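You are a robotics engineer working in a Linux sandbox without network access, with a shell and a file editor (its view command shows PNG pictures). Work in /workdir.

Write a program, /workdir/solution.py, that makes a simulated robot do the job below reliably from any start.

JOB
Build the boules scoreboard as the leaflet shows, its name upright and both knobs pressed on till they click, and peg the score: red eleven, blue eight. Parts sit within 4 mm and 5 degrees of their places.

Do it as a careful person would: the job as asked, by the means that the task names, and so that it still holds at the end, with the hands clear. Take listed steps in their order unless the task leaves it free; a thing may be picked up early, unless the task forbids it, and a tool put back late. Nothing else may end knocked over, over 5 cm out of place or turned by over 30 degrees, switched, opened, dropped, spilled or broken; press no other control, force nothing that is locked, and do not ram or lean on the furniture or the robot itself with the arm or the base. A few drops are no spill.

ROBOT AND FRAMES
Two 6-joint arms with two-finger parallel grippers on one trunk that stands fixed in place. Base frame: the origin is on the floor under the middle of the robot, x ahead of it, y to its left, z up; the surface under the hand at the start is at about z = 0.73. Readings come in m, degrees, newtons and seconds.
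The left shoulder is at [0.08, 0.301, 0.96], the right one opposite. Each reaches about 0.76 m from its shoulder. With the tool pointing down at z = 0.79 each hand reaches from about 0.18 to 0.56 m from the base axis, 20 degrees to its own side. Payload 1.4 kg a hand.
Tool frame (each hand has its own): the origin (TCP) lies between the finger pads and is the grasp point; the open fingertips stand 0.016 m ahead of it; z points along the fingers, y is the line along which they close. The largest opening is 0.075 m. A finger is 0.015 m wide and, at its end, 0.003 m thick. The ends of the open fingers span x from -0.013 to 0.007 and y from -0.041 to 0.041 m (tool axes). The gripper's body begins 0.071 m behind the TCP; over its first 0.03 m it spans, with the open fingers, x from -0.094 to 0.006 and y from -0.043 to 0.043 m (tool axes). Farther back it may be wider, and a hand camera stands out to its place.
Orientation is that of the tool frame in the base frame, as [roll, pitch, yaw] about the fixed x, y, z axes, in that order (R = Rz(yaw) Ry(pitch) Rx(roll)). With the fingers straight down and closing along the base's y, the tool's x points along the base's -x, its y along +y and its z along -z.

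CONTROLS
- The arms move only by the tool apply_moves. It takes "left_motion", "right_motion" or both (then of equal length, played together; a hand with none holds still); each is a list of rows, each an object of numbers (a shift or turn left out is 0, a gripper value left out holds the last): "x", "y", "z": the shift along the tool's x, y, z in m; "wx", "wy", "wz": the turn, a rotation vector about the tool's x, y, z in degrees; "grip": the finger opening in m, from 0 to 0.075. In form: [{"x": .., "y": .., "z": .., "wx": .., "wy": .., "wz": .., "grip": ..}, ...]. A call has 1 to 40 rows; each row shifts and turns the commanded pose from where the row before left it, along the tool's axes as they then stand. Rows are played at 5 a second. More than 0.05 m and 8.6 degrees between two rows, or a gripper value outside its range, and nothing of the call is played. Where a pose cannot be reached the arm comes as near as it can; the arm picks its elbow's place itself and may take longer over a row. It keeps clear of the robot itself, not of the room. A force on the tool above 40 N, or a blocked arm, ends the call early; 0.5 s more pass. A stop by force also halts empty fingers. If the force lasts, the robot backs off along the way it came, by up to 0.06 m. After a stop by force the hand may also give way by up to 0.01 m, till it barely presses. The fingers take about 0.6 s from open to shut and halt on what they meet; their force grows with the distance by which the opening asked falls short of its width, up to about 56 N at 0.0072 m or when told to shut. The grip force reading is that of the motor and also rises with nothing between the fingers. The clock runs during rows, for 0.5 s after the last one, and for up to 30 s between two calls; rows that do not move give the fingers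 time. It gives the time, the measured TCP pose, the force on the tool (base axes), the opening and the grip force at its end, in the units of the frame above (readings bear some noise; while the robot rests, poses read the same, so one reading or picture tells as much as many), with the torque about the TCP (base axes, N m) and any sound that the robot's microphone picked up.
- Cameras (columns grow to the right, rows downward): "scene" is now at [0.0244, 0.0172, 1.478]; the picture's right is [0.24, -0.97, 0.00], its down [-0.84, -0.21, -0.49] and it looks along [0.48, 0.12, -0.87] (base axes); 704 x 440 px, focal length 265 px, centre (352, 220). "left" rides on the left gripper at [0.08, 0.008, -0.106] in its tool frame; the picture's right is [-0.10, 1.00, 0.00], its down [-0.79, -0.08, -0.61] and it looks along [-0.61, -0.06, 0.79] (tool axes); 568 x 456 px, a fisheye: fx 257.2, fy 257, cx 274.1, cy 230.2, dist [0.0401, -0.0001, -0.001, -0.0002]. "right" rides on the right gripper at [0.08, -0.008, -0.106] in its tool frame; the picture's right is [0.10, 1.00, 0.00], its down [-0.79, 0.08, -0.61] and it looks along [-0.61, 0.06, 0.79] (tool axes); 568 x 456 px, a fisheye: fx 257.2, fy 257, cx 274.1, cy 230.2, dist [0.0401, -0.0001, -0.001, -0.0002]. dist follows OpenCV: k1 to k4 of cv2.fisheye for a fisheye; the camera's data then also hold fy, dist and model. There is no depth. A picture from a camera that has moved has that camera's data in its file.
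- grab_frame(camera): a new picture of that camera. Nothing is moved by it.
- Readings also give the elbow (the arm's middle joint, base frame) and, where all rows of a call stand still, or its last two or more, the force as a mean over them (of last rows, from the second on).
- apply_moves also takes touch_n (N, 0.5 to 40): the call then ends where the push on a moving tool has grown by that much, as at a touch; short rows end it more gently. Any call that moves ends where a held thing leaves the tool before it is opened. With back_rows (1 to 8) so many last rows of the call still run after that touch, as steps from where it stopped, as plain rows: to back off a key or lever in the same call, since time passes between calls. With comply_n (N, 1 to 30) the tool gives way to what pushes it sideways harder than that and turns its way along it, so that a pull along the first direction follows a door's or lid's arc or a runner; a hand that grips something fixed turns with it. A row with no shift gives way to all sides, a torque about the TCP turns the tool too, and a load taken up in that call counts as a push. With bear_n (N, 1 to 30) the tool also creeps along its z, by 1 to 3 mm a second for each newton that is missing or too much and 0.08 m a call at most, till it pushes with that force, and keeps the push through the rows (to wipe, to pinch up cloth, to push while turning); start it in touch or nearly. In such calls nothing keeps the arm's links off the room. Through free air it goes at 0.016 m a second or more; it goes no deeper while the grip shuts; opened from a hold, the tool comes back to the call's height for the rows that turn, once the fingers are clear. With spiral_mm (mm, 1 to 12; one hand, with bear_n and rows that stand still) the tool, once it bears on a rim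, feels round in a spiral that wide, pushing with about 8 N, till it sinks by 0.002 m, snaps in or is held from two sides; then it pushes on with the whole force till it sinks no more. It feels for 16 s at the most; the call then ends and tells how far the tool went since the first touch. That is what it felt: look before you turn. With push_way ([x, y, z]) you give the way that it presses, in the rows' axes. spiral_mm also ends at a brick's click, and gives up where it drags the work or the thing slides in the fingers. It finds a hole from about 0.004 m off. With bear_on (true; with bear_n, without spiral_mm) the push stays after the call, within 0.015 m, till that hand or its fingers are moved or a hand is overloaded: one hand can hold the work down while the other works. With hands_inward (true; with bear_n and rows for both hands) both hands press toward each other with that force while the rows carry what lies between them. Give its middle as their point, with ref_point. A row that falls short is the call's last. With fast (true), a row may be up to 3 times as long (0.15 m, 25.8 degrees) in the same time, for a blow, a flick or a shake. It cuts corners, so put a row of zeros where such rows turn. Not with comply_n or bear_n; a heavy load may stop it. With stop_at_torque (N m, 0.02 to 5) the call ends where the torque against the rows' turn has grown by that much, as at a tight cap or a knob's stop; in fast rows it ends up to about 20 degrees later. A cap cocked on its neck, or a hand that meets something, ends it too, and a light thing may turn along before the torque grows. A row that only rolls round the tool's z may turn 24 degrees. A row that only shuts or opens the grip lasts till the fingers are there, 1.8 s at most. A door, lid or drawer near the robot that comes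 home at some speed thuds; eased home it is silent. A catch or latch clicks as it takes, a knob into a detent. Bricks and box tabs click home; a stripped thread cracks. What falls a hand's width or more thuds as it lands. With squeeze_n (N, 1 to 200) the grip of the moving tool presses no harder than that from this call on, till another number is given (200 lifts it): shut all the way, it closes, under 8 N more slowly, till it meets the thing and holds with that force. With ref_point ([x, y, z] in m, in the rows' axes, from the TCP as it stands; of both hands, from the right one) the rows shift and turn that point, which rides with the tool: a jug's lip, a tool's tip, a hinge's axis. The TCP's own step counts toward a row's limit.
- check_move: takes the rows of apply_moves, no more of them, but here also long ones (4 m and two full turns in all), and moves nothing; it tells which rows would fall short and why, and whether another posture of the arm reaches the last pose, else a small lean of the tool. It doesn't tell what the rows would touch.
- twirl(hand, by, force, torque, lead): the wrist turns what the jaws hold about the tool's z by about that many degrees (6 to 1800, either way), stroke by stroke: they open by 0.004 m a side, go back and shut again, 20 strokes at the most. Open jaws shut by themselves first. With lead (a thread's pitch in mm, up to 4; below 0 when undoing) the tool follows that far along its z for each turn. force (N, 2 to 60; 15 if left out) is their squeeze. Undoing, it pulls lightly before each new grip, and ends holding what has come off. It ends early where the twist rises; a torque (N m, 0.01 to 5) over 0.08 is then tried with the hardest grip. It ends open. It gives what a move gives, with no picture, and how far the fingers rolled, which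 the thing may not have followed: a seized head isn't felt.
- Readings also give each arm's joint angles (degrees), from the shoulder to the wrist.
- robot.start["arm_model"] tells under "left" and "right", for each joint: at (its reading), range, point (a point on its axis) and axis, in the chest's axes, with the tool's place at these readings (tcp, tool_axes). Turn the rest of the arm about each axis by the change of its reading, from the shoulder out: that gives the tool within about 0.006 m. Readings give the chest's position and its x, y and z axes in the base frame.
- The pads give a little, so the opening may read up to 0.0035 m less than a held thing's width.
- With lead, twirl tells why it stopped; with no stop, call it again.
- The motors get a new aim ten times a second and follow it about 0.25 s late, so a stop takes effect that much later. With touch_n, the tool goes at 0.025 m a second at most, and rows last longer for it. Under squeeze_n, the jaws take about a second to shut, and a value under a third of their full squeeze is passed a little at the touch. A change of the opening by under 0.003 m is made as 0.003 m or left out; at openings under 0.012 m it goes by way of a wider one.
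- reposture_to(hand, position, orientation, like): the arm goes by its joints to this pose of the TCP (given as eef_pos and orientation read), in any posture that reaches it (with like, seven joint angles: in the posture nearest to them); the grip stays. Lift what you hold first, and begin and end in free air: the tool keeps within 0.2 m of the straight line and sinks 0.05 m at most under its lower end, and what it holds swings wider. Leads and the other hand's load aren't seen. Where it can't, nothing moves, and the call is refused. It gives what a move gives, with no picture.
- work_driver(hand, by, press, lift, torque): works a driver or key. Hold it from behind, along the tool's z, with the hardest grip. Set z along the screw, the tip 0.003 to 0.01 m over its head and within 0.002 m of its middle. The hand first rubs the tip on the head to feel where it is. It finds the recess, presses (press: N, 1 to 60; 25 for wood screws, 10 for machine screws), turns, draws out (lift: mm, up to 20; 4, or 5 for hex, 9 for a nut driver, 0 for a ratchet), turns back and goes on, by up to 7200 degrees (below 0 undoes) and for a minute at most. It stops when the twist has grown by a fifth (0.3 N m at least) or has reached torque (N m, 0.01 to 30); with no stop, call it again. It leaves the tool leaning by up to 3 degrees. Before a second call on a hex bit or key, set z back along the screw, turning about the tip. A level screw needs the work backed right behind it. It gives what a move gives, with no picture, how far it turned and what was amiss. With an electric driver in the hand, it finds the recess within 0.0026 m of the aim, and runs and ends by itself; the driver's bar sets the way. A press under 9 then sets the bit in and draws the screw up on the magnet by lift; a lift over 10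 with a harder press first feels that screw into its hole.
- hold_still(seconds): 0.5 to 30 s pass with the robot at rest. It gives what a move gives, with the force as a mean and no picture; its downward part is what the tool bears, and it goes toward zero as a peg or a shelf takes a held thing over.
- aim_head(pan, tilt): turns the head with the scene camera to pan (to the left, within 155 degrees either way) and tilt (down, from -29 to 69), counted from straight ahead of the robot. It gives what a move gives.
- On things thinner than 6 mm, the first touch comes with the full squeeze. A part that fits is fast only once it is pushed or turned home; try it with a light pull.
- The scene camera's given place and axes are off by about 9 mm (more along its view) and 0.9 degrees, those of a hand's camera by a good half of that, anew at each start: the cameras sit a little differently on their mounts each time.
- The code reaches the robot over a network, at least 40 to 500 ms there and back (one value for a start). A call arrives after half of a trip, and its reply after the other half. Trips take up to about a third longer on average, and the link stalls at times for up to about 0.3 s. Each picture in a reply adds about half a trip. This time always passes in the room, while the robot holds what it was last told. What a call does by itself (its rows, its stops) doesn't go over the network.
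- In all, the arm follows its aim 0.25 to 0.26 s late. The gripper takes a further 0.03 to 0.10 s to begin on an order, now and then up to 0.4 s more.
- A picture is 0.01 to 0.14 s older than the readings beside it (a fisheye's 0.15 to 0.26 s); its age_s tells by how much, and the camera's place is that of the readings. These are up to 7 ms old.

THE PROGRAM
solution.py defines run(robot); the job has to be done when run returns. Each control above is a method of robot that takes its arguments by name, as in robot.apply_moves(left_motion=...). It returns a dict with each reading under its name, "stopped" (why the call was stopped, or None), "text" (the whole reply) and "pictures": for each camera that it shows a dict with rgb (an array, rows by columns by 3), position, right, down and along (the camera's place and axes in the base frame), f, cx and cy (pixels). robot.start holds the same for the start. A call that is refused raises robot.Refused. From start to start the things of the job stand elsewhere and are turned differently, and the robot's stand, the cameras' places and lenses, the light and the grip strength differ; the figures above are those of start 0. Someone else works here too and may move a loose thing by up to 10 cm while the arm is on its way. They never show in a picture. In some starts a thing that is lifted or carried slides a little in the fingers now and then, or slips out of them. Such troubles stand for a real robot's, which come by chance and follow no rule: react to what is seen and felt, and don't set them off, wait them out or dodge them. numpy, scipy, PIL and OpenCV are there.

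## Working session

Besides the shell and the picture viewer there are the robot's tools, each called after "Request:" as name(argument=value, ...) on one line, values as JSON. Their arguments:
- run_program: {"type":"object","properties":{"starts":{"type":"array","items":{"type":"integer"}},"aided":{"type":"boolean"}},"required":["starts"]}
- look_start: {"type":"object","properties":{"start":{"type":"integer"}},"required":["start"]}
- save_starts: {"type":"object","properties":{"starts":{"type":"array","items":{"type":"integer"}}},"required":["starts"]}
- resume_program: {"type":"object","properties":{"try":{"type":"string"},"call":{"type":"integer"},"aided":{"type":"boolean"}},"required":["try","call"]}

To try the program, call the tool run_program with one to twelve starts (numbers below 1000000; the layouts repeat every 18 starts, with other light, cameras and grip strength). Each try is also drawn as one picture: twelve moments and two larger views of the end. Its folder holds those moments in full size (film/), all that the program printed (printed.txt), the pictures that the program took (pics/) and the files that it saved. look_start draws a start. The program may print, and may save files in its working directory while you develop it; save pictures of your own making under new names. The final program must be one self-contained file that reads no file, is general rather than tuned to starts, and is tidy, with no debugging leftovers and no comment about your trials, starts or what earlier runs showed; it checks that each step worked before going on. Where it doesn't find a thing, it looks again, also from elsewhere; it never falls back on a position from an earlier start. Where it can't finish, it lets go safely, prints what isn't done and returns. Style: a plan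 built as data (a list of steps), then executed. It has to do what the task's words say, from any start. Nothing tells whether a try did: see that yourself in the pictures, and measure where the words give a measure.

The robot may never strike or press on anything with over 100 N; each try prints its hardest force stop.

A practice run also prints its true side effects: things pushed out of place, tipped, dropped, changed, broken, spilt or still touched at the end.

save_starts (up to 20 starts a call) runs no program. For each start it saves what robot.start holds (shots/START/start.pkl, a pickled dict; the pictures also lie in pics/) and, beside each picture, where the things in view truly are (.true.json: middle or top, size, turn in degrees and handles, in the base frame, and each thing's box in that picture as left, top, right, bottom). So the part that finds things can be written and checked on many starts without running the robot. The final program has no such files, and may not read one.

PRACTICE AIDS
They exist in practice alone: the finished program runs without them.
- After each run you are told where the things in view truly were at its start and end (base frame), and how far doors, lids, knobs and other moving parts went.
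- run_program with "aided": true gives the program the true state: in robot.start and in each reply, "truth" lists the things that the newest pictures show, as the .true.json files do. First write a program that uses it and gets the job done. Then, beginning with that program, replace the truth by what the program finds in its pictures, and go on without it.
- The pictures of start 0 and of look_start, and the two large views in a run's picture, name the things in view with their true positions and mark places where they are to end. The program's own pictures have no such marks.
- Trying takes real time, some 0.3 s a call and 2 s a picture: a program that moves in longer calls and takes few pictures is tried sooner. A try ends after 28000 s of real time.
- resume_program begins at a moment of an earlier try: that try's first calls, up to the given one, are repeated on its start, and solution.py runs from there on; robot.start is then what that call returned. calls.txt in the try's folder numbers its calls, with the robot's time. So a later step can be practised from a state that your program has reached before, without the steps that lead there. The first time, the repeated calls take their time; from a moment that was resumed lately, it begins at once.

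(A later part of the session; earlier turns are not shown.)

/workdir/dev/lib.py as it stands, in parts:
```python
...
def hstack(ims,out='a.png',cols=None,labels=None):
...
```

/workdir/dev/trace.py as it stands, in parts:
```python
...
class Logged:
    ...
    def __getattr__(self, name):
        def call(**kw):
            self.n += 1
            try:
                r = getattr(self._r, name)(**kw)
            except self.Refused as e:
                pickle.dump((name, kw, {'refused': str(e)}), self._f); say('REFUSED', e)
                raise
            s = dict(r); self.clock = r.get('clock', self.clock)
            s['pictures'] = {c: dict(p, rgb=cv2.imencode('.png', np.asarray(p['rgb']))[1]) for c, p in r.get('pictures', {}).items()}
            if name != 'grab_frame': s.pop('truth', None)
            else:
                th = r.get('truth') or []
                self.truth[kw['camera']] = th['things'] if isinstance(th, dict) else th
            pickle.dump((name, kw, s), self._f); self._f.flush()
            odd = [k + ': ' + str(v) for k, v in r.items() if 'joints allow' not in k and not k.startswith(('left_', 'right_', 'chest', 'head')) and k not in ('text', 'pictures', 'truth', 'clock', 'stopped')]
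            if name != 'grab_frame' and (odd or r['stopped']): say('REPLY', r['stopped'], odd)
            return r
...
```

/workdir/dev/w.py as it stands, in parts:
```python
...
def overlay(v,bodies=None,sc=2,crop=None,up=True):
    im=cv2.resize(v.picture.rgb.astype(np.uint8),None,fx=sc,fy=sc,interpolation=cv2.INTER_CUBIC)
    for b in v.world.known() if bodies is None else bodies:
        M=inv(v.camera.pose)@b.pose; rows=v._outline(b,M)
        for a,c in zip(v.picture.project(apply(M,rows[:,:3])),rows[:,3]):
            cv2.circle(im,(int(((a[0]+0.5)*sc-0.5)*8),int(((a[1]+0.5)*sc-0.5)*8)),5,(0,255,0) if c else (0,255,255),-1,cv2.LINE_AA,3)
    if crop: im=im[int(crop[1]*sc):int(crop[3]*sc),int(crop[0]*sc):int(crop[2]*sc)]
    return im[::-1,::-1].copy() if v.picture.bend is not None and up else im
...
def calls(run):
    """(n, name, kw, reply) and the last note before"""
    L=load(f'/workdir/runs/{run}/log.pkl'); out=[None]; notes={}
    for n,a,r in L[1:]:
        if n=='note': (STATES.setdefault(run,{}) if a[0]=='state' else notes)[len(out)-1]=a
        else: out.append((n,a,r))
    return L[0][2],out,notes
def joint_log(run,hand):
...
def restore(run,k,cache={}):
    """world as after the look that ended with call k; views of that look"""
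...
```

```bash
cd /workdir; cat runs/016_start18/printed.txt; grep -n "place first peg" runs/016_start18/trace.txt | head -3; cat dev/fake.py; cat dev/v.py dev/u6.py dev/x1.py
```

```text
peg red 11: missed the first peg
peg red 11: too many regrasps
peg red 11: too many regrasps
peg red 11: too many regrasps
peg red 11: too many regrasps
peg red 11: no grip takes the first peg to its place
peg red 11: no grip takes the first peg to its place
peg red 11: no grip takes the first peg to its place
Not done: peg red 11; peg blue 8; look the board over
436: 527 1497 2353  place first peg
506: 602 1705 2587  place first peg
738: 748 2110 3022  place first peg
"""A kinematic stand-in: perfect arms, no pictures. Tests the planning."""
from w import *
import traceback
class FakeRobot:
    class Refused(Exception): pass
    def __init__(s,start):
        s.start=start; s.cmd={h:read_pose(start,h) for h in HANDS}; s.gap={h:OPEN for h in HANDS}; s.width=0; s.t=0
    def reply(s):
        r={'stopped':None,'text':'','clock':s.t}
        for h in HANDS:
            r[h+'_eef_pos']=s.cmd[h][:3,3]; r[h+'_orientation']=Rotation.from_matrix(s.cmd[h][:3,:3]).as_euler('xyz',degrees=True); r[h+'_finger_gap']=s.gap[h]; r[h+'_gripper_force']=0; r[h+'_force']=np.zeros(3)
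        return r
    def apply_moves(s,**k):
        for h in HANDS:
            for row in k.get(h+'_motion',[]):
                v=[row.get(n,0) for n in ('x','y','z','wx','wy','wz')]
                assert norm(v[:3])<=0.05 and norm(v[3:])<=8.6, v
                s.cmd[h]=s.cmd[h]@twist(np.r_[v[:3],np.radians(v[3:])]); s.t+=0.2
                if 'grip' in row: s.gap[h]=row['grip'] or s.width
        s.t+=0.5
        return s.reply()
    def hold_still(s,seconds): s.t+=seconds; return s.reply()
def fake_job(i,jog=None):
    w=ideal(i); r=FakeRobot(w.robot.start); w.robot=r; Arm.FRICTION=np.full(6,1e-6); Arm.strain=lambda *a:np.zeros(6)
    job=Job(w); job.log=[]
    for a in w.arms: a.read(r.reply())
    if not w.things['leaflet'].known: w.things['leaflet'].rel=shift(0.7,0.25,.73)@turn(Z,-90)@shift(y=-.096); w.things['leaflet'].known=True
    def look(*c,**k):
        r.t+=1; job.looks+=len(c)
        for b in w.known(): b.fits=[Fit(0,0,0,1,100,0)]
        return []
    job.looks=0; job.look=look
    take=job.take
    def take2(body,leg): r.width=leg.grip.width; job.log.append(body.name[0]+body.name.split()[-1][:2]+':'+leg.arm.hand[0]); return take(body,leg)
    job.take=take2
    def enter(f): job.glide(f.arm,f.aim(f.short)); return True
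    job.enter=enter; job.press=lambda f:(setattr(w,'clicks',w.clicks+1),job.log.append('%.0fN'%f.arm.strength(f.arm.q)))
    return job
def site(job,i):
    f='/tmp/site%d.pkl'%i
    if os.path.exists(f) and not os.environ.get('SITE'): job.table.site=pickle.load(open(f,'rb'))
    else: job.table.choose_site(); pickle.dump(job.table.site,open(f,'wb'))
    job.random=job.table.random=np.random.default_rng(2)
_route=Space.route
def route(s,a,b,r):
    try: return _route(s,a,b,r)
    except NoWay:
        E=np.array([a,b]); print('noway',s.arm.hand,E.round(),s.arm.pose(E)[:,:3,3],'gaps',s.gaps(E),'free',s.freedom(E),flush=True); globals().update(NW=(s,a,b)); raise
Space.route=route
def go(i):
    job=fake_job(i); w=job.world; t0=time.time(); out=''
    try:
        for a in w.arms:
            job.play(a,a.orders(np.linspace(a.q,a.polar(-a.chain.side*heading(a.tool.pose[:3,3]-a.chain.base),0.2,0.99,10),20))); job.park(a)
        job.surveyed=True; job.table=Table(w,job.random); site(job,i); S=job.table.site; out+='(%.2f %.2f) %.0f %.0fs '%(*S[:2,3],heading(S[:3,0]),time.time()-t0)
        if os.environ.get('JOG'):
            n=np.random.default_rng(int(os.environ['JOG'])+i).normal(size=3); job.table.site=S@shift(*n[:2]*0.005)@turn(Z,n[2]*2)
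        left=execute(job,PLAN); job.stand_down()
        if left: out+=' FAIL '+left[0].words
    except Trouble as e: out+=' FAIL %r in %s '%(e,[f.name for f in traceback.extract_tb(e.__traceback__)][1:])
    return '%d: %s n=%d %s | robot %.0fs pics %d cpu %.0fs'%(i,out,len(job.log),' '.join(job.log),w.robot.t,job.looks,time.time()-t0)
if __name__=='__main__':
    from multiprocessing import Pool
    for o in Pool(2).imap(go,[int(a) for a in sys.argv[1:]] or range(18)): print(o,flush=True)
from w import *
run=sys.argv[1]; name=sys.argv[2]; half=int(sys.argv[3]); ks=[int(a) for a in sys.argv[4:]]
rows=[]
for k in ks:
    w,V=restore(run,k)
    b=w.things[name]
    ims=[zoom(v,b.centre,half,150/half,lines) for v in V for lines in (False,True)]
    ims=[cv2.resize(i,(300,300)) for i in ims]
    while len(ims)<4: ims.append(np.zeros((300,300,3),np.uint8))
    cv2.putText(ims[0],str(k),(3,14),0,0.5,(255,0,255),1)
    rows.append(np.hstack(ims))
Image.fromarray(np.vstack(rows)).save('/workdir/pics/a.png')
from w import *
ims=[]
for a in sys.argv[1:]:
    run,k=a.split(':'); w,V=restore(run,int(k))
    for v in V: ims.append(cv2.resize(overlay(v,sc=1,bodies=[b for b in w.known() if b.kind.shape.blocks and ('knob' in b.name or 'peg' in b.name)]),None,fx=1,fy=1))
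hstack(ims,cols=3)

def experiment(robot):
    real_run(robot)
```

```bash
cd /workdir; W=170 dev/tr 016_start18 527 680
```

```text
527 look left,right jack off [-0.11 -0.19 -0.81] rot [0 0 -0]
527 place first peg
527 bring first peg
527 take first peg left grip [0 9 -8] z[0 -1 0]
530 fingers 30.0 -> 30.3 force 0
534 look left
535 se1 [-0.3 1.9 -3.3] deg 0.33
537 look left
538 se1 [-0.7 0.3 0.7] deg 0.07
539 gl [0.8 -0.8 1] deg 0.2 
540 gl [0.9 -0.5 -0.1] deg 0.2 
541 fingers 0.0 -> 12.9 force 34
542 gl [0.3 1.2 -2.6] deg 0.2 
544 look left 
544 put left 
547 look left 
549 se2 [1.1 -0.4 1.1] deg 0.11
550 gl [0.3 -2.1 1.2] deg 0.2 
551 relax 
551 release left
552 fingers 28.9 -> 28.9 force 0
553 gl [-0.6 1.3 -2.5] deg 0.2 
555 look left
555 take first peg right grip [0 9 -8] z[0 -1 0]
558 fingers 30.0 -> 29.9 force 0
561 look right
562 se1 [-1.2 -1 -2.8] deg 0.34
564 look right
565 se1 [-0.3 0.4 0.7] deg 0.13
566 gl [-0.8 0.6 0.2] deg 0.4 
567 fingers 0.0 -> 12.9 force 37
568 gl [-1.1 -0.4 -1.7] deg 0.5 
570 look right 
570 put right 
573 look right 
574 se1 [-0.5 -0.8 -2] deg 0.49
575 gl [0.6 0.7 1.4] deg 0.2 
576 relax 
576 release right
577 fingers 28.9 -> 28.9 force 0
578 gl [-1.6 -0.9 -1.5] deg 0.2 
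580 look right
580 take first peg right grip [0 8 -14] z[0 -0.77 0.64]
581 fingers 30.0 -> 28.9 force 0
584 look right
585 se1 [0 -0.9 -0.1] deg 0.44
587 look right
588 se1 [0 0.5 -0.1] deg 0.20
589 gl [-3.4 -1.4 1.6] deg 0.3 
590 gl [-3.2 -1.4 1.4] deg 0.4 
591 gl [-2.9 -1.4 1.4] deg 0.6 
592 gl [-2.8 -1.3 1.2] deg 0.7 
593 REPLY stopped in row 1 (right hand): the force on the tool passed its limit at 47 N (the readings are from after the stop); the commanded pose is now the measured one
593 fingers 0.0 -> 22.4 force 0
594 REPLY None ['stops so far: 1, the hardest at 47 N']
594 fingers 30.4 -> 30.6 force 0
594 lose first peg
595 REPLY None ['stops so far: 1, the hardest at 47 N']
595 gl [5.6 2.8 -3.3] deg 0.7 
595 ! take Trouble('missed the first peg')
595 ! bring Trouble('missed the first peg')
595 ! place Trouble('missed the first peg')
595 find
595 observe left  
596 REPLY None ['stops so far: 1, the hardest at 47 N']
597 REPLY None ['stops so far: 1, the hardest at 47 N']
597 observe right  
598 REPLY None ['stops so far: 1, the hardest at 47 N']
599 REPLY None ['stops so far: 1, the hardest at 47 N']
602 look left,right,scene
602 search first peg True [383.46 -129.12]
602 place first peg
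602 bring first peg
602 take first peg right grip [0 9 -8] z[0 -1 0]
603 REPLY None ['stops so far: 1, the hardest at 47 N']
604 REPLY None ['stops so far: 1, the hardest at 47 N']
605 REPLY None ['stops so far: 1, the hardest at 47 N']
605 fingers 30.0 -> 30.6 force 0
606 REPLY None ['stops so far: 1, the hardest at 47 N']
607 REPLY None ['stops so far: 1, the hardest at 47 N']
608 look right
609 REPLY None ['stops so far: 1, the hardest at 47 N']
609 se1 [-0.5 -1.2 -2.8] deg 0.43
610 REPLY None ['stops so far: 1, the hardest at 47 N']
611 look right
612 REPLY None ['stops so far: 1, the hardest at 47 N']
612 se1 [0 -0.3 0.3] deg 0.22
613 REPLY None ['stops so far: 1, the hardest at 47 N']
613 gl [-0.4 -0.1 0.2] deg 0.3 
614 REPLY None ['stops so far: 1, the hardest at 47 N']
614 fingers 0.0 -> 12.9 force 36
615 REPLY None ['stops so far: 1, the hardest at 47 N']
615 gl [-0.8 -0.4 -0.8] deg 0.0 
616 REPLY None ['stops so far: 1, the hardest at 47 N']
617 look right 
617 put right 
618 REPLY None ['stops so far: 1, the hardest at 47 N']
619 REPLY None ['stops so far: 1, the hardest at 47 N']
620 look right 
621 REPLY None ['stops so far: 1, the hardest at 47 N']
622 REPLY None ['stops so far: 1, the hardest at 47 N']
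622 se2 [1.1 -0.1 2.4] deg 0.30
623 REPLY None ['stops so far: 1, the hardest at 47 N']
623 gl [0.8 1 2.7] deg 0.5 
624 REPLY None ['stops so far: 1, the hardest at 47 N']
624 gl [1.2 -0.2 1.4] deg 0.4 
625 REPLY None ['stops so far: 1, the hardest at 47 N']
625 relax 
625 release right
626 REPLY None ['stops so far: 1, the hardest at 47 N']
626 fingers 28.9 -> 28.9 force 0
627 REPLY None ['stops so far: 1, the hardest at 47 N']
627 gl [-1.5 -0.8 -3.1] deg 0.3 
628 REPLY None ['stops so far: 1, the hardest at 47 N']
629 look right
629 take first peg left grip [0 9 -12] z[0 -0.91 0.42]
630 REPLY None ['stops so far: 1, the hardest at 47 N']
631 REPLY None ['stops so far: 1, the hardest at 47 N']
632 REPLY None ['stops so far: 1, the hardest at 47 N']
632 fingers 30.0 -> 28.9 force 0
633 REPLY None ['stops so far: 1, the hardest at 47 N']
634 REPLY None ['stops so far: 1, the hardest at 47 N']
635 REPLY None ['stops so far: 1, the hardest at 47 N']
636 look left
637 REPLY None ['stops so far: 1, the hardest at 47 N']
637 se1 [2.4 2.3 -0.9] deg 0.28
638 REPLY None ['stops so far: 1, the hardest at 47 N']
639 look left
640 REPLY None ['stops so far: 1, the hardest at 47 N']
641 REPLY None ['stops so far: 1, the hardest at 47 N']
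641 se2 [0.1 0.4 0.4] deg 0.31
642 REPLY None ['stops so far: 1, the hardest at 47 N']
642 gl [0.2 0 1.3] deg 0.1 
643 REPLY None ['stops so far: 1, the hardest at 47 N']
643 fingers 0.0 -> 12.9 force 33
644 REPLY None ['stops so far: 1, the hardest at 47 N']
644 gl [-1.6 1.7 -5] deg 0.5 
645 REPLY None ['stops so far: 1, the hardest at 47 N']
646 look left 
646 put left 
647 REPLY None ['stops so far: 1, the hardest at 47 N']
648 REPLY None ['stops so far: 1, the hardest at 47 N']
649 look left 
650 REPLY None ['stops so far: 1, the hardest at 47 N']
651 REPLY None ['stops so far: 1, the hardest at 47 N']
651 se2 [-0.3 1.2 0] deg 0.17
652 REPLY None ['stops so far: 1, the hardest at 47 N']
652 gl [-1.3 1.2 0.8] deg 0.4 
653 REPLY None ['stops so far: 1, the hardest at 47 N']
653 relax 
653 release left
654 REPLY None ['stops so far: 1, the hardest at 47 N']
654 fingers 28.9 -> 28.9 force 0
655 REPLY None ['stops so far: 1, the hardest at 47 N']
655 gl [-1.4 0 -4.3] deg 0.3 
656 REPLY None ['stops so far: 1, the hardest at 47 N']
657 look left
657 take first peg right grip [0 9 -14] z[0 -1 0.09]
658 REPLY None ['stops so far: 1, the hardest at 47 N']
659 REPLY None ['stops so far: 1, the hardest at 47 N']
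660 REPLY None ['stops so far: 1, the hardest at 47 N']
660 fingers 30.0 -> 28.9 force 0
661 REPLY None ['stops so far: 1, the hardest at 47 N']
662 REPLY None ['stops so far: 1, the hardest at 47 N']
663 REPLY None ['stops so far: 1, the hardest at 47 N']
664 look right
665 REPLY None ['stops so far: 1, the hardest at 47 N']
665 se1 [-0.7 0.8 -0.1] deg 0.29
666 REPLY None ['stops so far: 1, the hardest at 47 N']
667 look right
668 REPLY None ['stops so far: 1, the hardest at 47 N']
668 se1 [-0.6 0.2 -0.2] deg 0.17
669 REPLY None ['stops so far: 1, the hardest at 47 N']
669 gl [-0.6 -0.7 1.1] deg 0.2 
670 REPLY None ['stops so far: 1, the hardest at 47 N']
670 gl [-0.6 -0.5 0.9] deg 0.4 
671 REPLY None ['stops so far: 1, the hardest at 47 N']
671 fingers 0.0 -> 12.9 force 34
672 REPLY None ['stops so far: 1, the hardest at 47 N']
672 gl [-0.5 -0.3 -2.4] deg 0.2 
673 REPLY None ['stops so far: 1, the hardest at 47 N']
674 look right 
674 put right 
675 REPLY None ['stops so far: 1, the hardest at 47 N']
676 REPLY None ['stops so far: 1, the hardest at 47 N']
677 look right 
678 REPLY None ['stops so far: 1, the hardest at 47 N']
678 se1 [-0.4 1.2 -0.5] deg 0.56
679 REPLY None ['stops so far: 1, the hardest at 47 N']
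679 gl [-0.4 0.3 0.8] deg 0.2 
680 REPLY None ['stops so far: 1, the hardest at 47 N']
680 relax 
680 release right
```

```bash
cd /workdir; sed -i "s/if 'joints allow' not in k and not/if 'joints allow' not in k and 'so far' not in k and not/" dev/trace.py; sed -i "s/grep -v 'joints allow'/grep -v 'joints allow' | grep -v 'REPLY None ..stops so far'/" dev/tr; cd dev; cat > u11.py <<'E'
from w import *
ims=[]
for a in sys.argv[1:]:
    run,k=a.split(':'); w,V=restore(run,int(k))
    for v in V: ims.append(overlay(v,sc=1))
hstack(ims,cols=min(3,len(ims)))
E
python u11.py 016_start18:584 016_start18:587 016_start18:602; python - <<'E'
from w import *
np.set_printoptions(precision=3,suppress=True,linewidth=200)
st,C,N=calls('016_start18')
for k in range(586,596):
    r=C[k][2]
    if 'right_eef_pos' in r: print(k,C[k][0],r['right_eef_pos'],r['right_orientation'],r['right_force'],r['right_moment'],r['right_finger_gap'],r['right_joint angles'])
S=N[587][2]
print(S['tools']['right']); 
for n,v in S['things'].items(): print(n,v[0][:3,3],v[1:])
for t in C[587][2]['truth']['things'] if isinstance(C[587][2]['truth'],dict) else C[587][2]['truth']: print(t['name'],t['centre'],t.get('yaw'))
E
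```

```text
586 hold_still [0.3623, -0.128, 0.7593] [-177.9, 38.2, -144.2] [0.3, -0.4, 0.6] [-0.01, 0.03, 0.01] 0.0289 [29.4, 23.3, 0.0, 144.9, -26.4, 88.1, -5.1]
588 apply_moves [0.3681, -0.1235, 0.752] [-177.8, 38.4, -145.0] [-0.2, 0.6, -0.8] [0.0, -0.02, 0.01] 0.0289 [29.8, 26.1, 0.0, 143.4, -27.9, 88.9, -4.1]
589 apply_moves [0.375, -0.12, 0.74] [-178.0, 38.1, -144.8] [-6.7, -3.8, 9.1] [0.17, -0.02, 0.02] 0.0289 [29.7, 29.9, 0.0, 141.1, -29.1, 88.6, -4.3]
590 apply_moves [0.3752, -0.1201, 0.7398] [-178.0, 38.0, -144.9] [-9.9, -5.5, 13.0] [0.14, -0.03, 0.02] 0.0289 [29.6, 30.0, 0.0, 141.0, -29.1, 88.6, -4.3]
591 apply_moves [0.3755, -0.1202, 0.7398] [-178.0, 37.8, -144.9] [-13.9, -7.2, 17.9] [0.11, -0.11, -0.05] 0.0289 [29.6, 30.0, 0.0, 140.8, -28.6, 88.6, -4.4]
592 apply_moves [0.3756, -0.1202, 0.7396] [-178.1, 37.7, -144.9] [-13.5, -5.9, 19.4] [0.04, -0.12, -0.07] 0.0289 [29.6, 30.0, 0.0, 140.7, -28.3, 88.6, -4.4]
593 apply_moves [0.3766, -0.1191, 0.7401] [-178.1, 38.1, -144.7] [0.3, 1.5, -2.4] [0.07, -0.06, -0.02] 0.0224 [29.6, 30.0, 0.0, 140.7, -28.8, 88.4, -4.5]
594 apply_moves [0.3771, -0.119, 0.7404] [-178.0, 38.3, -144.8] [0.1, 0.4, 0.3] [0.0, 0.0, 0.01] 0.0306 [29.6, 30.1, 0.0, 140.7, -29.0, 88.5, -4.4]
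595 apply_moves [0.3575, -0.1315, 0.7713] [-178.0, 38.9, -144.9] [1.4, 1.6, -3.0] [0.03, -0.05, -0.01] 0.0306 [29.3, 19.4, 0.0, 146.6, -24.9, 88.4, -4.5]
[[-0.661 -0.508  0.552  0.362]
 [-0.391  0.861  0.325 -0.141]
 [-0.64  -0.001 -0.768  0.766]
 [ 0.     0.     0.     1.   ]]
foot [0.356 0.245 0.731] (True, None)
red post [0.344 0.313 0.757] (True, 'foot')
blue post [0.407 0.199 0.757] (True, 'foot')
holder [ 0.608 -0.054  0.728] (True, None)
name bar [0.376 0.257 0.922] (True, 'red post')
slate [0.375 0.256 0.757] (True, 'red post')
leaflet [0.582 0.356 0.73 ] (True, None)
jack [0.321 0.255 0.772] (True, 'foot')
chalk [0.345 0.211 0.738] (True, 'foot')
first knob [0.345 0.313 0.947] (True, 'red post')
second knob [0.409 0.2   0.946] (True, 'blue post')
first peg [ 0.39  -0.125  0.737] (True, None)
second peg [0.283 0.1   0.737] (True, None)
scoreboard foot [0.35, 0.256, 0.745] -61.0
red score post [0.339, 0.321, 0.846] -61.0
score peg [0.278, 0.112, 0.737] -126.0
blue score post [0.399, 0.213, 0.846] -61.0
score peg [0.387, -0.11, 0.737] -58.0
slate [0.369, 0.266, 0.836] -61.0
chalk stick [0.339, 0.222, 0.767] -16.0
jack ball [0.315, 0.266, 0.771] -31.0
name bar [0.369, 0.267, 0.933] -61.0
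ball knob [0.401, 0.21, 0.962] 118.0
ball knob [0.337, 0.324, 0.962] 163.0
slate holder [0.603, -0.037, 0.743] -54.0
```

View /workdir/pics/a.png

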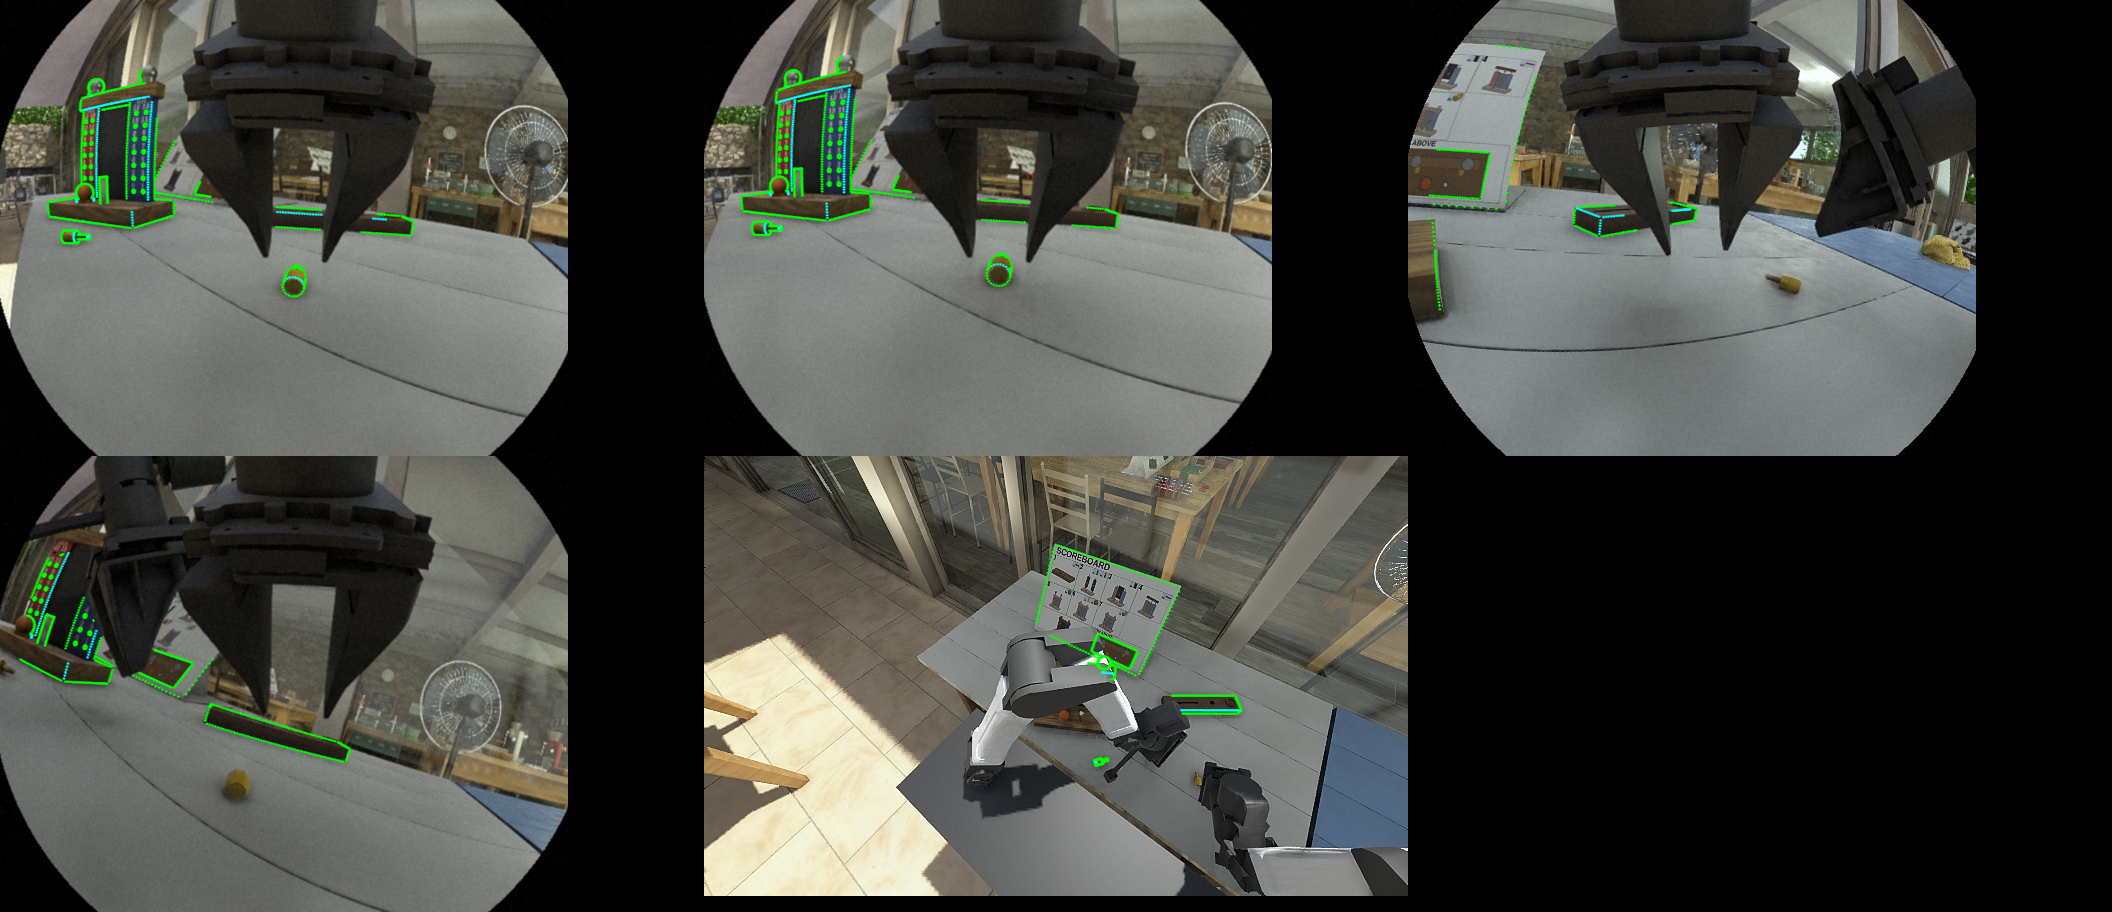

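```bash
cd /workdir; cat runs/016_start29/printed.txt; grep -n "Trouble\|NoGrip" runs/016_start29/trace.txt | grep "! place" | cut -c1-120;  W=170 dev/tr 016_start29 30 75
```

```text
lay the foot ready: missed the foot
slide the slate between the posts: the slate won't go in
press the left knob on till it clicks: out of reach
press the left knob on till it clicks: no grip moves the first knob
press the left knob on till it clicks: no grip moves the first knob
press the left knob on till it clicks: out of reach
press the right knob on till it clicks: the second knob isn't home
press the right knob on till it clicks: the second knob isn't where it was
press the right knob on till it clicks: missed the second knob
press the right knob on till it clicks: the second knob isn't home
press the right knob on till it clicks: the second knob isn't home
press the right knob on till it clicks: the second knob won't go in
press the right knob on till it clicks: the second knob won't go in
press the right knob on till it clicks: stopped in row 7 (left hand): the force on the tool passed its limit at 40 N (the readings are from after the stop); the commanded pose is now the measured one
while letting go: no grip moves the second knob
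while letting go: no grip moves the second knob
while letting go: no grip moves the second knob
Not done: press the right knob on till it clicks; stand the chalk in its hole; lay the jack on its ring; peg red 11; peg blue 8; look the board over
103: 106  300  626   ! place Trouble('missed the foot')
712: 468 1353 2124   ! place Trouble("the slate won't go in")
985: 649 1873 2967   ! place Trouble('out of reach')
993: 651 1876 2976   ! place NoGrip('no grip moves the first knob')
1001: 653 1880 2987   ! place NoGrip('no grip moves the first knob')
1014: 659 1895 3025   ! place Trouble('out of reach')
1252: 813 2338 3843   ! place Trouble("the second knob isn't home")
1266: 819 2361 3861   ! place Trouble("the second knob isn't where it was")
1312: 845 2439 3925   ! place Trouble('missed the second knob')
1411: 906 2641 4146   ! place Trouble("the second knob isn't home")
1515: 965 2792 4356   ! place Trouble("the second knob isn't home")
1635:1046 3046 4816   ! place Trouble("the second knob won't go in")
1775:1147 3370 5431   ! place Trouble("the second knob won't go in")
1801:1163 3407 5509   ! place Trouble('stopped in row 7 (left hand): the force on the tool passed its limit at 40 N (the
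32 se3 [2 -1.6 0.7] deg 0.29
33 gl [2.4 -2 0.7] deg 0.5 
34 gl [-1.7 -1.2 -1.6] deg 0.2 
35 gl [-0.9 -0.8 -1.4] deg 0.4 
36 gl [-0.2 0.8 -1.1] deg 0.3 
37 fingers 0.0 -> 45.6 force 56
38 gl [-2.2 -0.5 -3.2] deg 0.4 
40 look left 
40 put left 
44 look left 
46 se2 [2.2 0.7 4.3] deg 0.51
47 gl [-1.4 -1 0.7] deg 0.2 
48 relax 
48 release left
49 fingers 61.6 -> 61.6 force 0
50 gl [-0.3 -1.7 0] deg 0.0 
52 look left
52 bring first knob aside=True
52 take first knob left grip [0 1 21] z[0 0 -1]
53 fingers 46.0 -> 45.6 force 0
57 look left
58 se1 [-3.6 0.1 -2.6] deg 0.53
60 search first knob True [240 193.45]
60 look left
60 take first knob left grip [0 1 21] z[0 0 -1]
61 fingers 46.0 -> 45.6 force 0
64 search first knob True [381.39 214.35]
64 look left
64 take first knob left grip [0 1 21] z[0 0 -1]
65 fingers 46.0 -> 45.6 force 0
68 look left
69 se1 [-0.1 -0.8 0.1] deg 0.16
71 look left
72 se1 [-1.1 -0.4 -0.4] deg 0.10
73 gl [-1.7 0.9 -0.7] deg 0.3 
74 gl [-2.3 1.2 -1.5] deg 0.2 
75 gl [-0.4 0.1 -0.3] deg 0.2 
```

```bash
cd /workdir; L=1 W=150 dev/tr 016_start29 90 135; echo ....; W=150 dev/tr 016_start29 625 720
```

```text
91 look left foot 63 hold 79 nbar 89 slat 92 leaf 78 fkno 46 skno 117 speg 74
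91 place foot
91 bring foot
91 take foot left grip [-61 -18 25] z[0 0 -1]
92 fingers 74.8 -> 74.7 force 0
95 look left foot 84 rpos 88 leaf 71
96 se1 [-2 -0.5 0.2] deg 0.33 trim [0 0.1 -0.3 -0.1 0.1 0.1]
98 look left foot 77 rpos 85 leaf 72
99 se1 [0.4 0.4 0.6] deg 0.39 trim [0 0.4 -0.7 0.3 0.1 0.2]
100 gl [-0.8 0.2 -1.3] deg 0.6 
101 gl [0.9 -0.2 -2.5] deg 0.3 
102 gl [1.3 -0.8 0.7] deg 0.1 
103 gl [1.9 -0.8 0.5] deg 0.3 
104 REPLY stopped in row 1 (left hand): the force on the tool passed its limit at 40 N (the readings are from after the stop); the commanded pose is n
104 fingers 0.0 -> 75.0 force 0
105 fingers 83.0 -> 74.9 force 0
105 lose foot
106 gl [-0.3 0.1 -3.6] deg 0.7 
106 ! take Trouble('missed the foot')
106 ! bring Trouble('missed the foot')
106 ! place Trouble('missed the foot')
106 find
106 observe left  
107 observe right  
113 look left,right,scene rpos 69/66 bpos 62/27 hold 87 nbar 77/82 slat 94 leaf 65/65/76 fkno 40 skno 117 fpeg 79 speg 54/67
113 search foot True [535.43 208.44]
113 place foot
113 bring foot
113 take foot left grip [61 -18 25] z[0 0 -1]
116 fingers 74.8 -> 74.9 force 0
119 look left foot 79 nbar 74 slat 62 leaf 64 skno 108
120 se1 [-1.9 1.5 0.2] deg 0.39 trim [0.1 0.2 -0.3 -0.1 0.2 0]
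122 look left foot 78 nbar 73 slat 71 leaf 64 skno 107
124 se2 [-1.1 0.4 0.6] deg 0.08 trim [0.3 0.1 0.1 -0.5 0.3 -0]
125 gl [0.1 -0.5 0.4] deg 0.2 
126 fingers 0.0 -> 67.6 force 56
127 gl [-1.5 1.4 -6.4] deg 0.6 
129 look left foot 87 nbar 72 slat 75 leaf 59 skno 107 
129 put left 
132 look left foot 88 hold 88 nbar 81 slat 83 jack 63 chal 62 skno 117 
133 se1 [-0.6 2 0.1] deg 0.37 trim [0.3 0.1 0 -0.1 0.2 0.2]
134 gl [0.3 2 5] deg 1.0 
135 gl [0.2 1.5 4.7] deg 0.9 
....
626 se3 [-3.5 -1.2 -4.2] deg 1.33
629 look left,right first knob off [3.6 -1.61 15.2] rot [-0.95 -1.4 -0.27]
632 se3 [0.1 0.1 -2.4] deg 0.33
633 gl [1.3 -0.9 -1.2] deg 0.6 tip [0.3 1.5 6.8] rot [-0.2 -0.5 -0.3]
633 enter first knob short 0 strength 38
634 gl [1.7 -0.3 2.9] deg 0.2 tip [-0.6 1.6 3.3] rot [0 -0.1 -0.1]
635 gl [2.1 -0.1 6] deg 0.8 tip [-1.1 2 3] rot [0.7 0.4 0.1]
636 stir 2.2N r1 tip [-0.3 1.7 3.4] rot [0.2 -0.1 0.2]
637 stir 3.0N r1 tip [-0.4 0.2 3.3] rot [0 -0.1 -0]
638 stir 3.8N r1 tip [-0.2 0.1 2.5] rot [0.1 0 -0.2]
641 look left,right first knob off [3 -1.17 17.42] rot [-1.5 -6.04 0.19]
641 withdraw first knob short 0 strength 35
641 observe right   
645 look left,right first knob off [2.75 0.41 19.58] rot [2.4 2.65 -0.18]
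646 se1 [0.4 -1.1 0.7] deg 0.52
649 look left,right first knob off [0.21 0.06 20.09] rot [3.8 4.74 0.3]
649 ! settle Trouble('out of reach')
649 ! insert Trouble('out of reach')
649 ! bring Trouble('out of reach')
649 ! place Trouble('out of reach')
651 look left first knob off [6.75 -2.29 10.56] rot [3.69 2.67 0.35]
651 place first knob
651 bring first knob
651 ! bring NoGrip('no grip takes the first knob to its place')
651 set_down left
651 ! set_down NoGrip('no grip moves the first knob')
651 ! place NoGrip('no grip moves the first knob')
653 look left first knob off [7.62 -2.47 10.69] rot [3.29 0.71 0.5]
653 place first knob
653 bring first knob
653 ! bring NoGrip('no grip takes the first knob to its place')
653 set_down left
653 ! set_down NoGrip('no grip moves the first knob')
653 ! place NoGrip('no grip moves the first knob')
655 look left first knob off [7.87 -2.55 10.73] rot [3.28 0.37 0.53]
655 place first knob
655 bring first knob
655 insert first knob short 0 strength 38
655 observe right   
659 look left,right first knob off [9.15 -2.6 2.29] rot [3.31 1.16 0.87]
659 ! settle Trouble('out of reach')
659 ! insert Trouble('out of reach')
659 ! bring Trouble('out of reach')
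659 ! place Trouble('out of reach')
661 look left first knob off [7.32 -2.37 9.98] rot [2.43 -1.12 0.71]
661 place first knob
661 bring first knob
661 insert first knob short 0 strength 37
661 observe right   
665 look left,right first knob off [8.59 -2.82 10.69] rot [2.72 -1.09 0.64]
668 se3 [-0.9 -1.9 -3.8] deg 0.50
671 look left,right first knob off [-0.87 8.51 13.1] rot [-0.12 1.74 -0.12]
674 se3 [1 1.8 0.9] deg 0.43
675 gl [0.1 -1.1 -1.7] deg 0.2 tip [0.8 0.7 6.3] rot [0.1 0.1 -0.2]
675 enter first knob short 0 strength 37
676 gl [1.5 -0.5 7.6] deg 1.0 tip [-0.5 1.7 6.4] rot [0.8 0.6 -0.1]
677 stir 2.2N r1 tip [0.4 0 6.3] rot [0.3 0.2 -0]
678 stir 3.0N r1 tip [0 0.6 5.9] rot [-0.2 0 -0.1]
679 stir 3.8N r1 tip [0.3 0.8 5.4] rot [-0.1 -0.1 -0.3]
682 look left,right first knob off [-0.59 1.63 5.02] rot [-2.55 -0.38 -0.3]
682 withdraw first knob short 0 strength 36
683 gl [0.4 -1.9 -2.3] deg 0.3 tip [1.5 1.2 14.8] rot [-0.3 -0.1 0]
684 gl [-0.2 -1.7 -0.1] deg 0.1 tip [1.6 0.7 26.7] rot [0 -0.1 -0.1]
684 observe right   
688 look left,right first knob off [2 -0.59 27.53] rot [-7.62 -0.86 0.35]
689 se1 [0.5 -1.1 -2.6] deg 0.37
692 look left,right first knob off [-0.16 0 21.48] rot [-2.69 -1.22 0.31]
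693 se1 [0.7 0.4 2.5] deg 0.10
694 gl [3.3 0.1 7] deg 1.5 tip [-1.9 3 15] rot [1.3 0.8 0.1]
694 enter first knob short 0 strength 29
695 stir 1.5N r2 tip [0.6 -1.7 10.2] rot [-0.6 -0.4 -0.1]
696 stir 1.5N r2 tip [0.3 1 7.4] rot [0 -0.3 -0.2]
697 stir 1.5N r2 tip [0.3 1.8 7.9] rot [0.4 -0.2 -0]
700 look left,right first knob off [0.25 -4.18 7.24] rot [-6.9 -2.98 0.43]
701 stir 2.2N r3 tip [0 -1.8 6.2] rot [-0.6 -0.1 0.1]
702 stir 3.0N r1 tip [1.1 -1.4 6.3] rot [-0.6 -0.6 0.1]
703 stir 3.8N r1 tip [1.2 -2.1 5.3] rot [-0.5 -0.2 -0.2]
706 look left,right first knob off [-0.28 0.09 -1.73] rot [9.45 2.16 -0.33]
706 withdraw first knob short 0 strength 32
707 gl [0.2 0.2 0.9] deg 0.4 tip [-0.3 0.1 11.2] rot [0.1 0.1 0.3]
708 gl [0.2 -0.5 -0.2] deg 0.3 tip [0.4 0.6 22.9] rot [0.3 -0.1 -0.2]
708 observe right   
712 look left,right first knob off [0.52 7.72 26.81] rot [0.22 0.98 -0.47]
713 se1 [1.2 -2.7 -0.5] deg 0.21
716 look left,right first knob off [1.05 2.28 19.63] rot [-1.05 -0.53 0.01]
719 se3 [0.4 1.2 -2] deg 0.21
720 gl [0.7 -0.7 -0.6] deg 0.3 tip [0.3 1 7.4] rot [0.2 -0.2 -0.2]
720 enter first knob short 0 strength 31
```

```bash
cd /workdir/dev; cat > fo.py <<'E'
from w import *
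np.set_printoptions(precision=1,suppress=True,linewidth=200)
run,hand,a,b=sys.argv[1],sys.argv[2],int(sys.argv[3]),int(sys.argv[4])
ch,J=joint_log(run,hand); st,C,N=calls(run)
for k in range(a,b+1):
    if k in J: j=J[k]; r=C[k][2]; print(k,j['rows'],np.array(r[hand+'_eef_pos'])*1e3,'F',j['F'][:3],'M',(j['F'][3:]*100).round(),'q',j['q'].round(),'lead',j['order']-j['q'],'gap %.1f'%(r[hand+'_finger_gap']*1e3),r.get('heard') or '')
E
python fo.py 016_start29 left 96 106; python v.py 016_start29 "first knob" 40 629 641 645 649
```

```text
96 18 [538.4 271.3 784.2] F [-5.1 -0.1 -0.2] M [ 3. -5. -4.] q [-1. 60. 59. 60. 91. 66.] lead [-0.   0.2 -0.4  0.   0.1  0.2] gap 74.7 
97 0 [538.6 271.4 784.3] F [-4.1  0.5  0.8] M [ 1. -6. -2.] q [-1. 60. 59. 60. 91. 66.] lead [ 0.   0.3 -0.5  0.1  0.2  0.2] gap 74.7 
99 17 [540.7 271.9 774.8] F [-8.4 -0.6  0.6] M [-1. -4.  2.] q [-1. 61. 60. 58. 91. 66.] lead [ 0.   0.5 -0.9  0.6 -0.   0.2] gap 74.7 
100 4 [539.3 270.2 754.9] F [-4.6  0.5  1.5] M [0. 5. 1.] q [-1. 63. 60. 56. 91. 66.] lead [ 0.1  0.7  0.2 -0.6  0.   0.2] gap 74.7 
101 2 [541.5 268.9 754.5] F [ 8.6  0.6 -0.4] M [ 1. -1.  2.] q [-1. 63. 60. 55. 91. 66.] lead [ 0.  -0.4 -0.2  0.3  0.2 -0.1] gap 74.7 
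102 1 [541.6 269.1 757.7] F [-3.8  1.1 -1.4] M [ 3. -2.  2.] q [-1. 63. 60. 56. 91. 66.] lead [-0.1 -0.6 -0.1  0.  -0.1 -0.3] gap 74.7 
103 1 [542.5 270.1 757.6] F [ 3.3 -0.5 -0.6] M [3. 3. 2.] q [-1. 63. 60. 56. 91. 66.] lead [-0.2 -0.8  0.5 -0.4 -0.1 -0.2] gap 74.7 
104 1 [541.7 270.  757.5] F [-0.6  0.2  1.3] M [-4.  3.  2.] q [-1. 63. 60. 56. 91. 66.] lead [0. 0. 0. 0. 0. 0.] gap 75.0 
105 1 [541.7 270.6 757.6] F [0.6 0.5 1. ] M [-2.  1. -2.] q [-1. 62. 60. 55. 91. 66.] lead [ 0.1  0.  -0.1  0.  -0.  -0.1] gap 74.9 
106 9 [540.8 271.3 798.9] F [ 0.3 -0.4 -2.7] M [ 1. -1.  4.] q [-1. 60. 56. 63. 91. 66.] lead [ 0.2 -1.6  0.5 -0.5 -0.  -0.1] gap 74.9 
```

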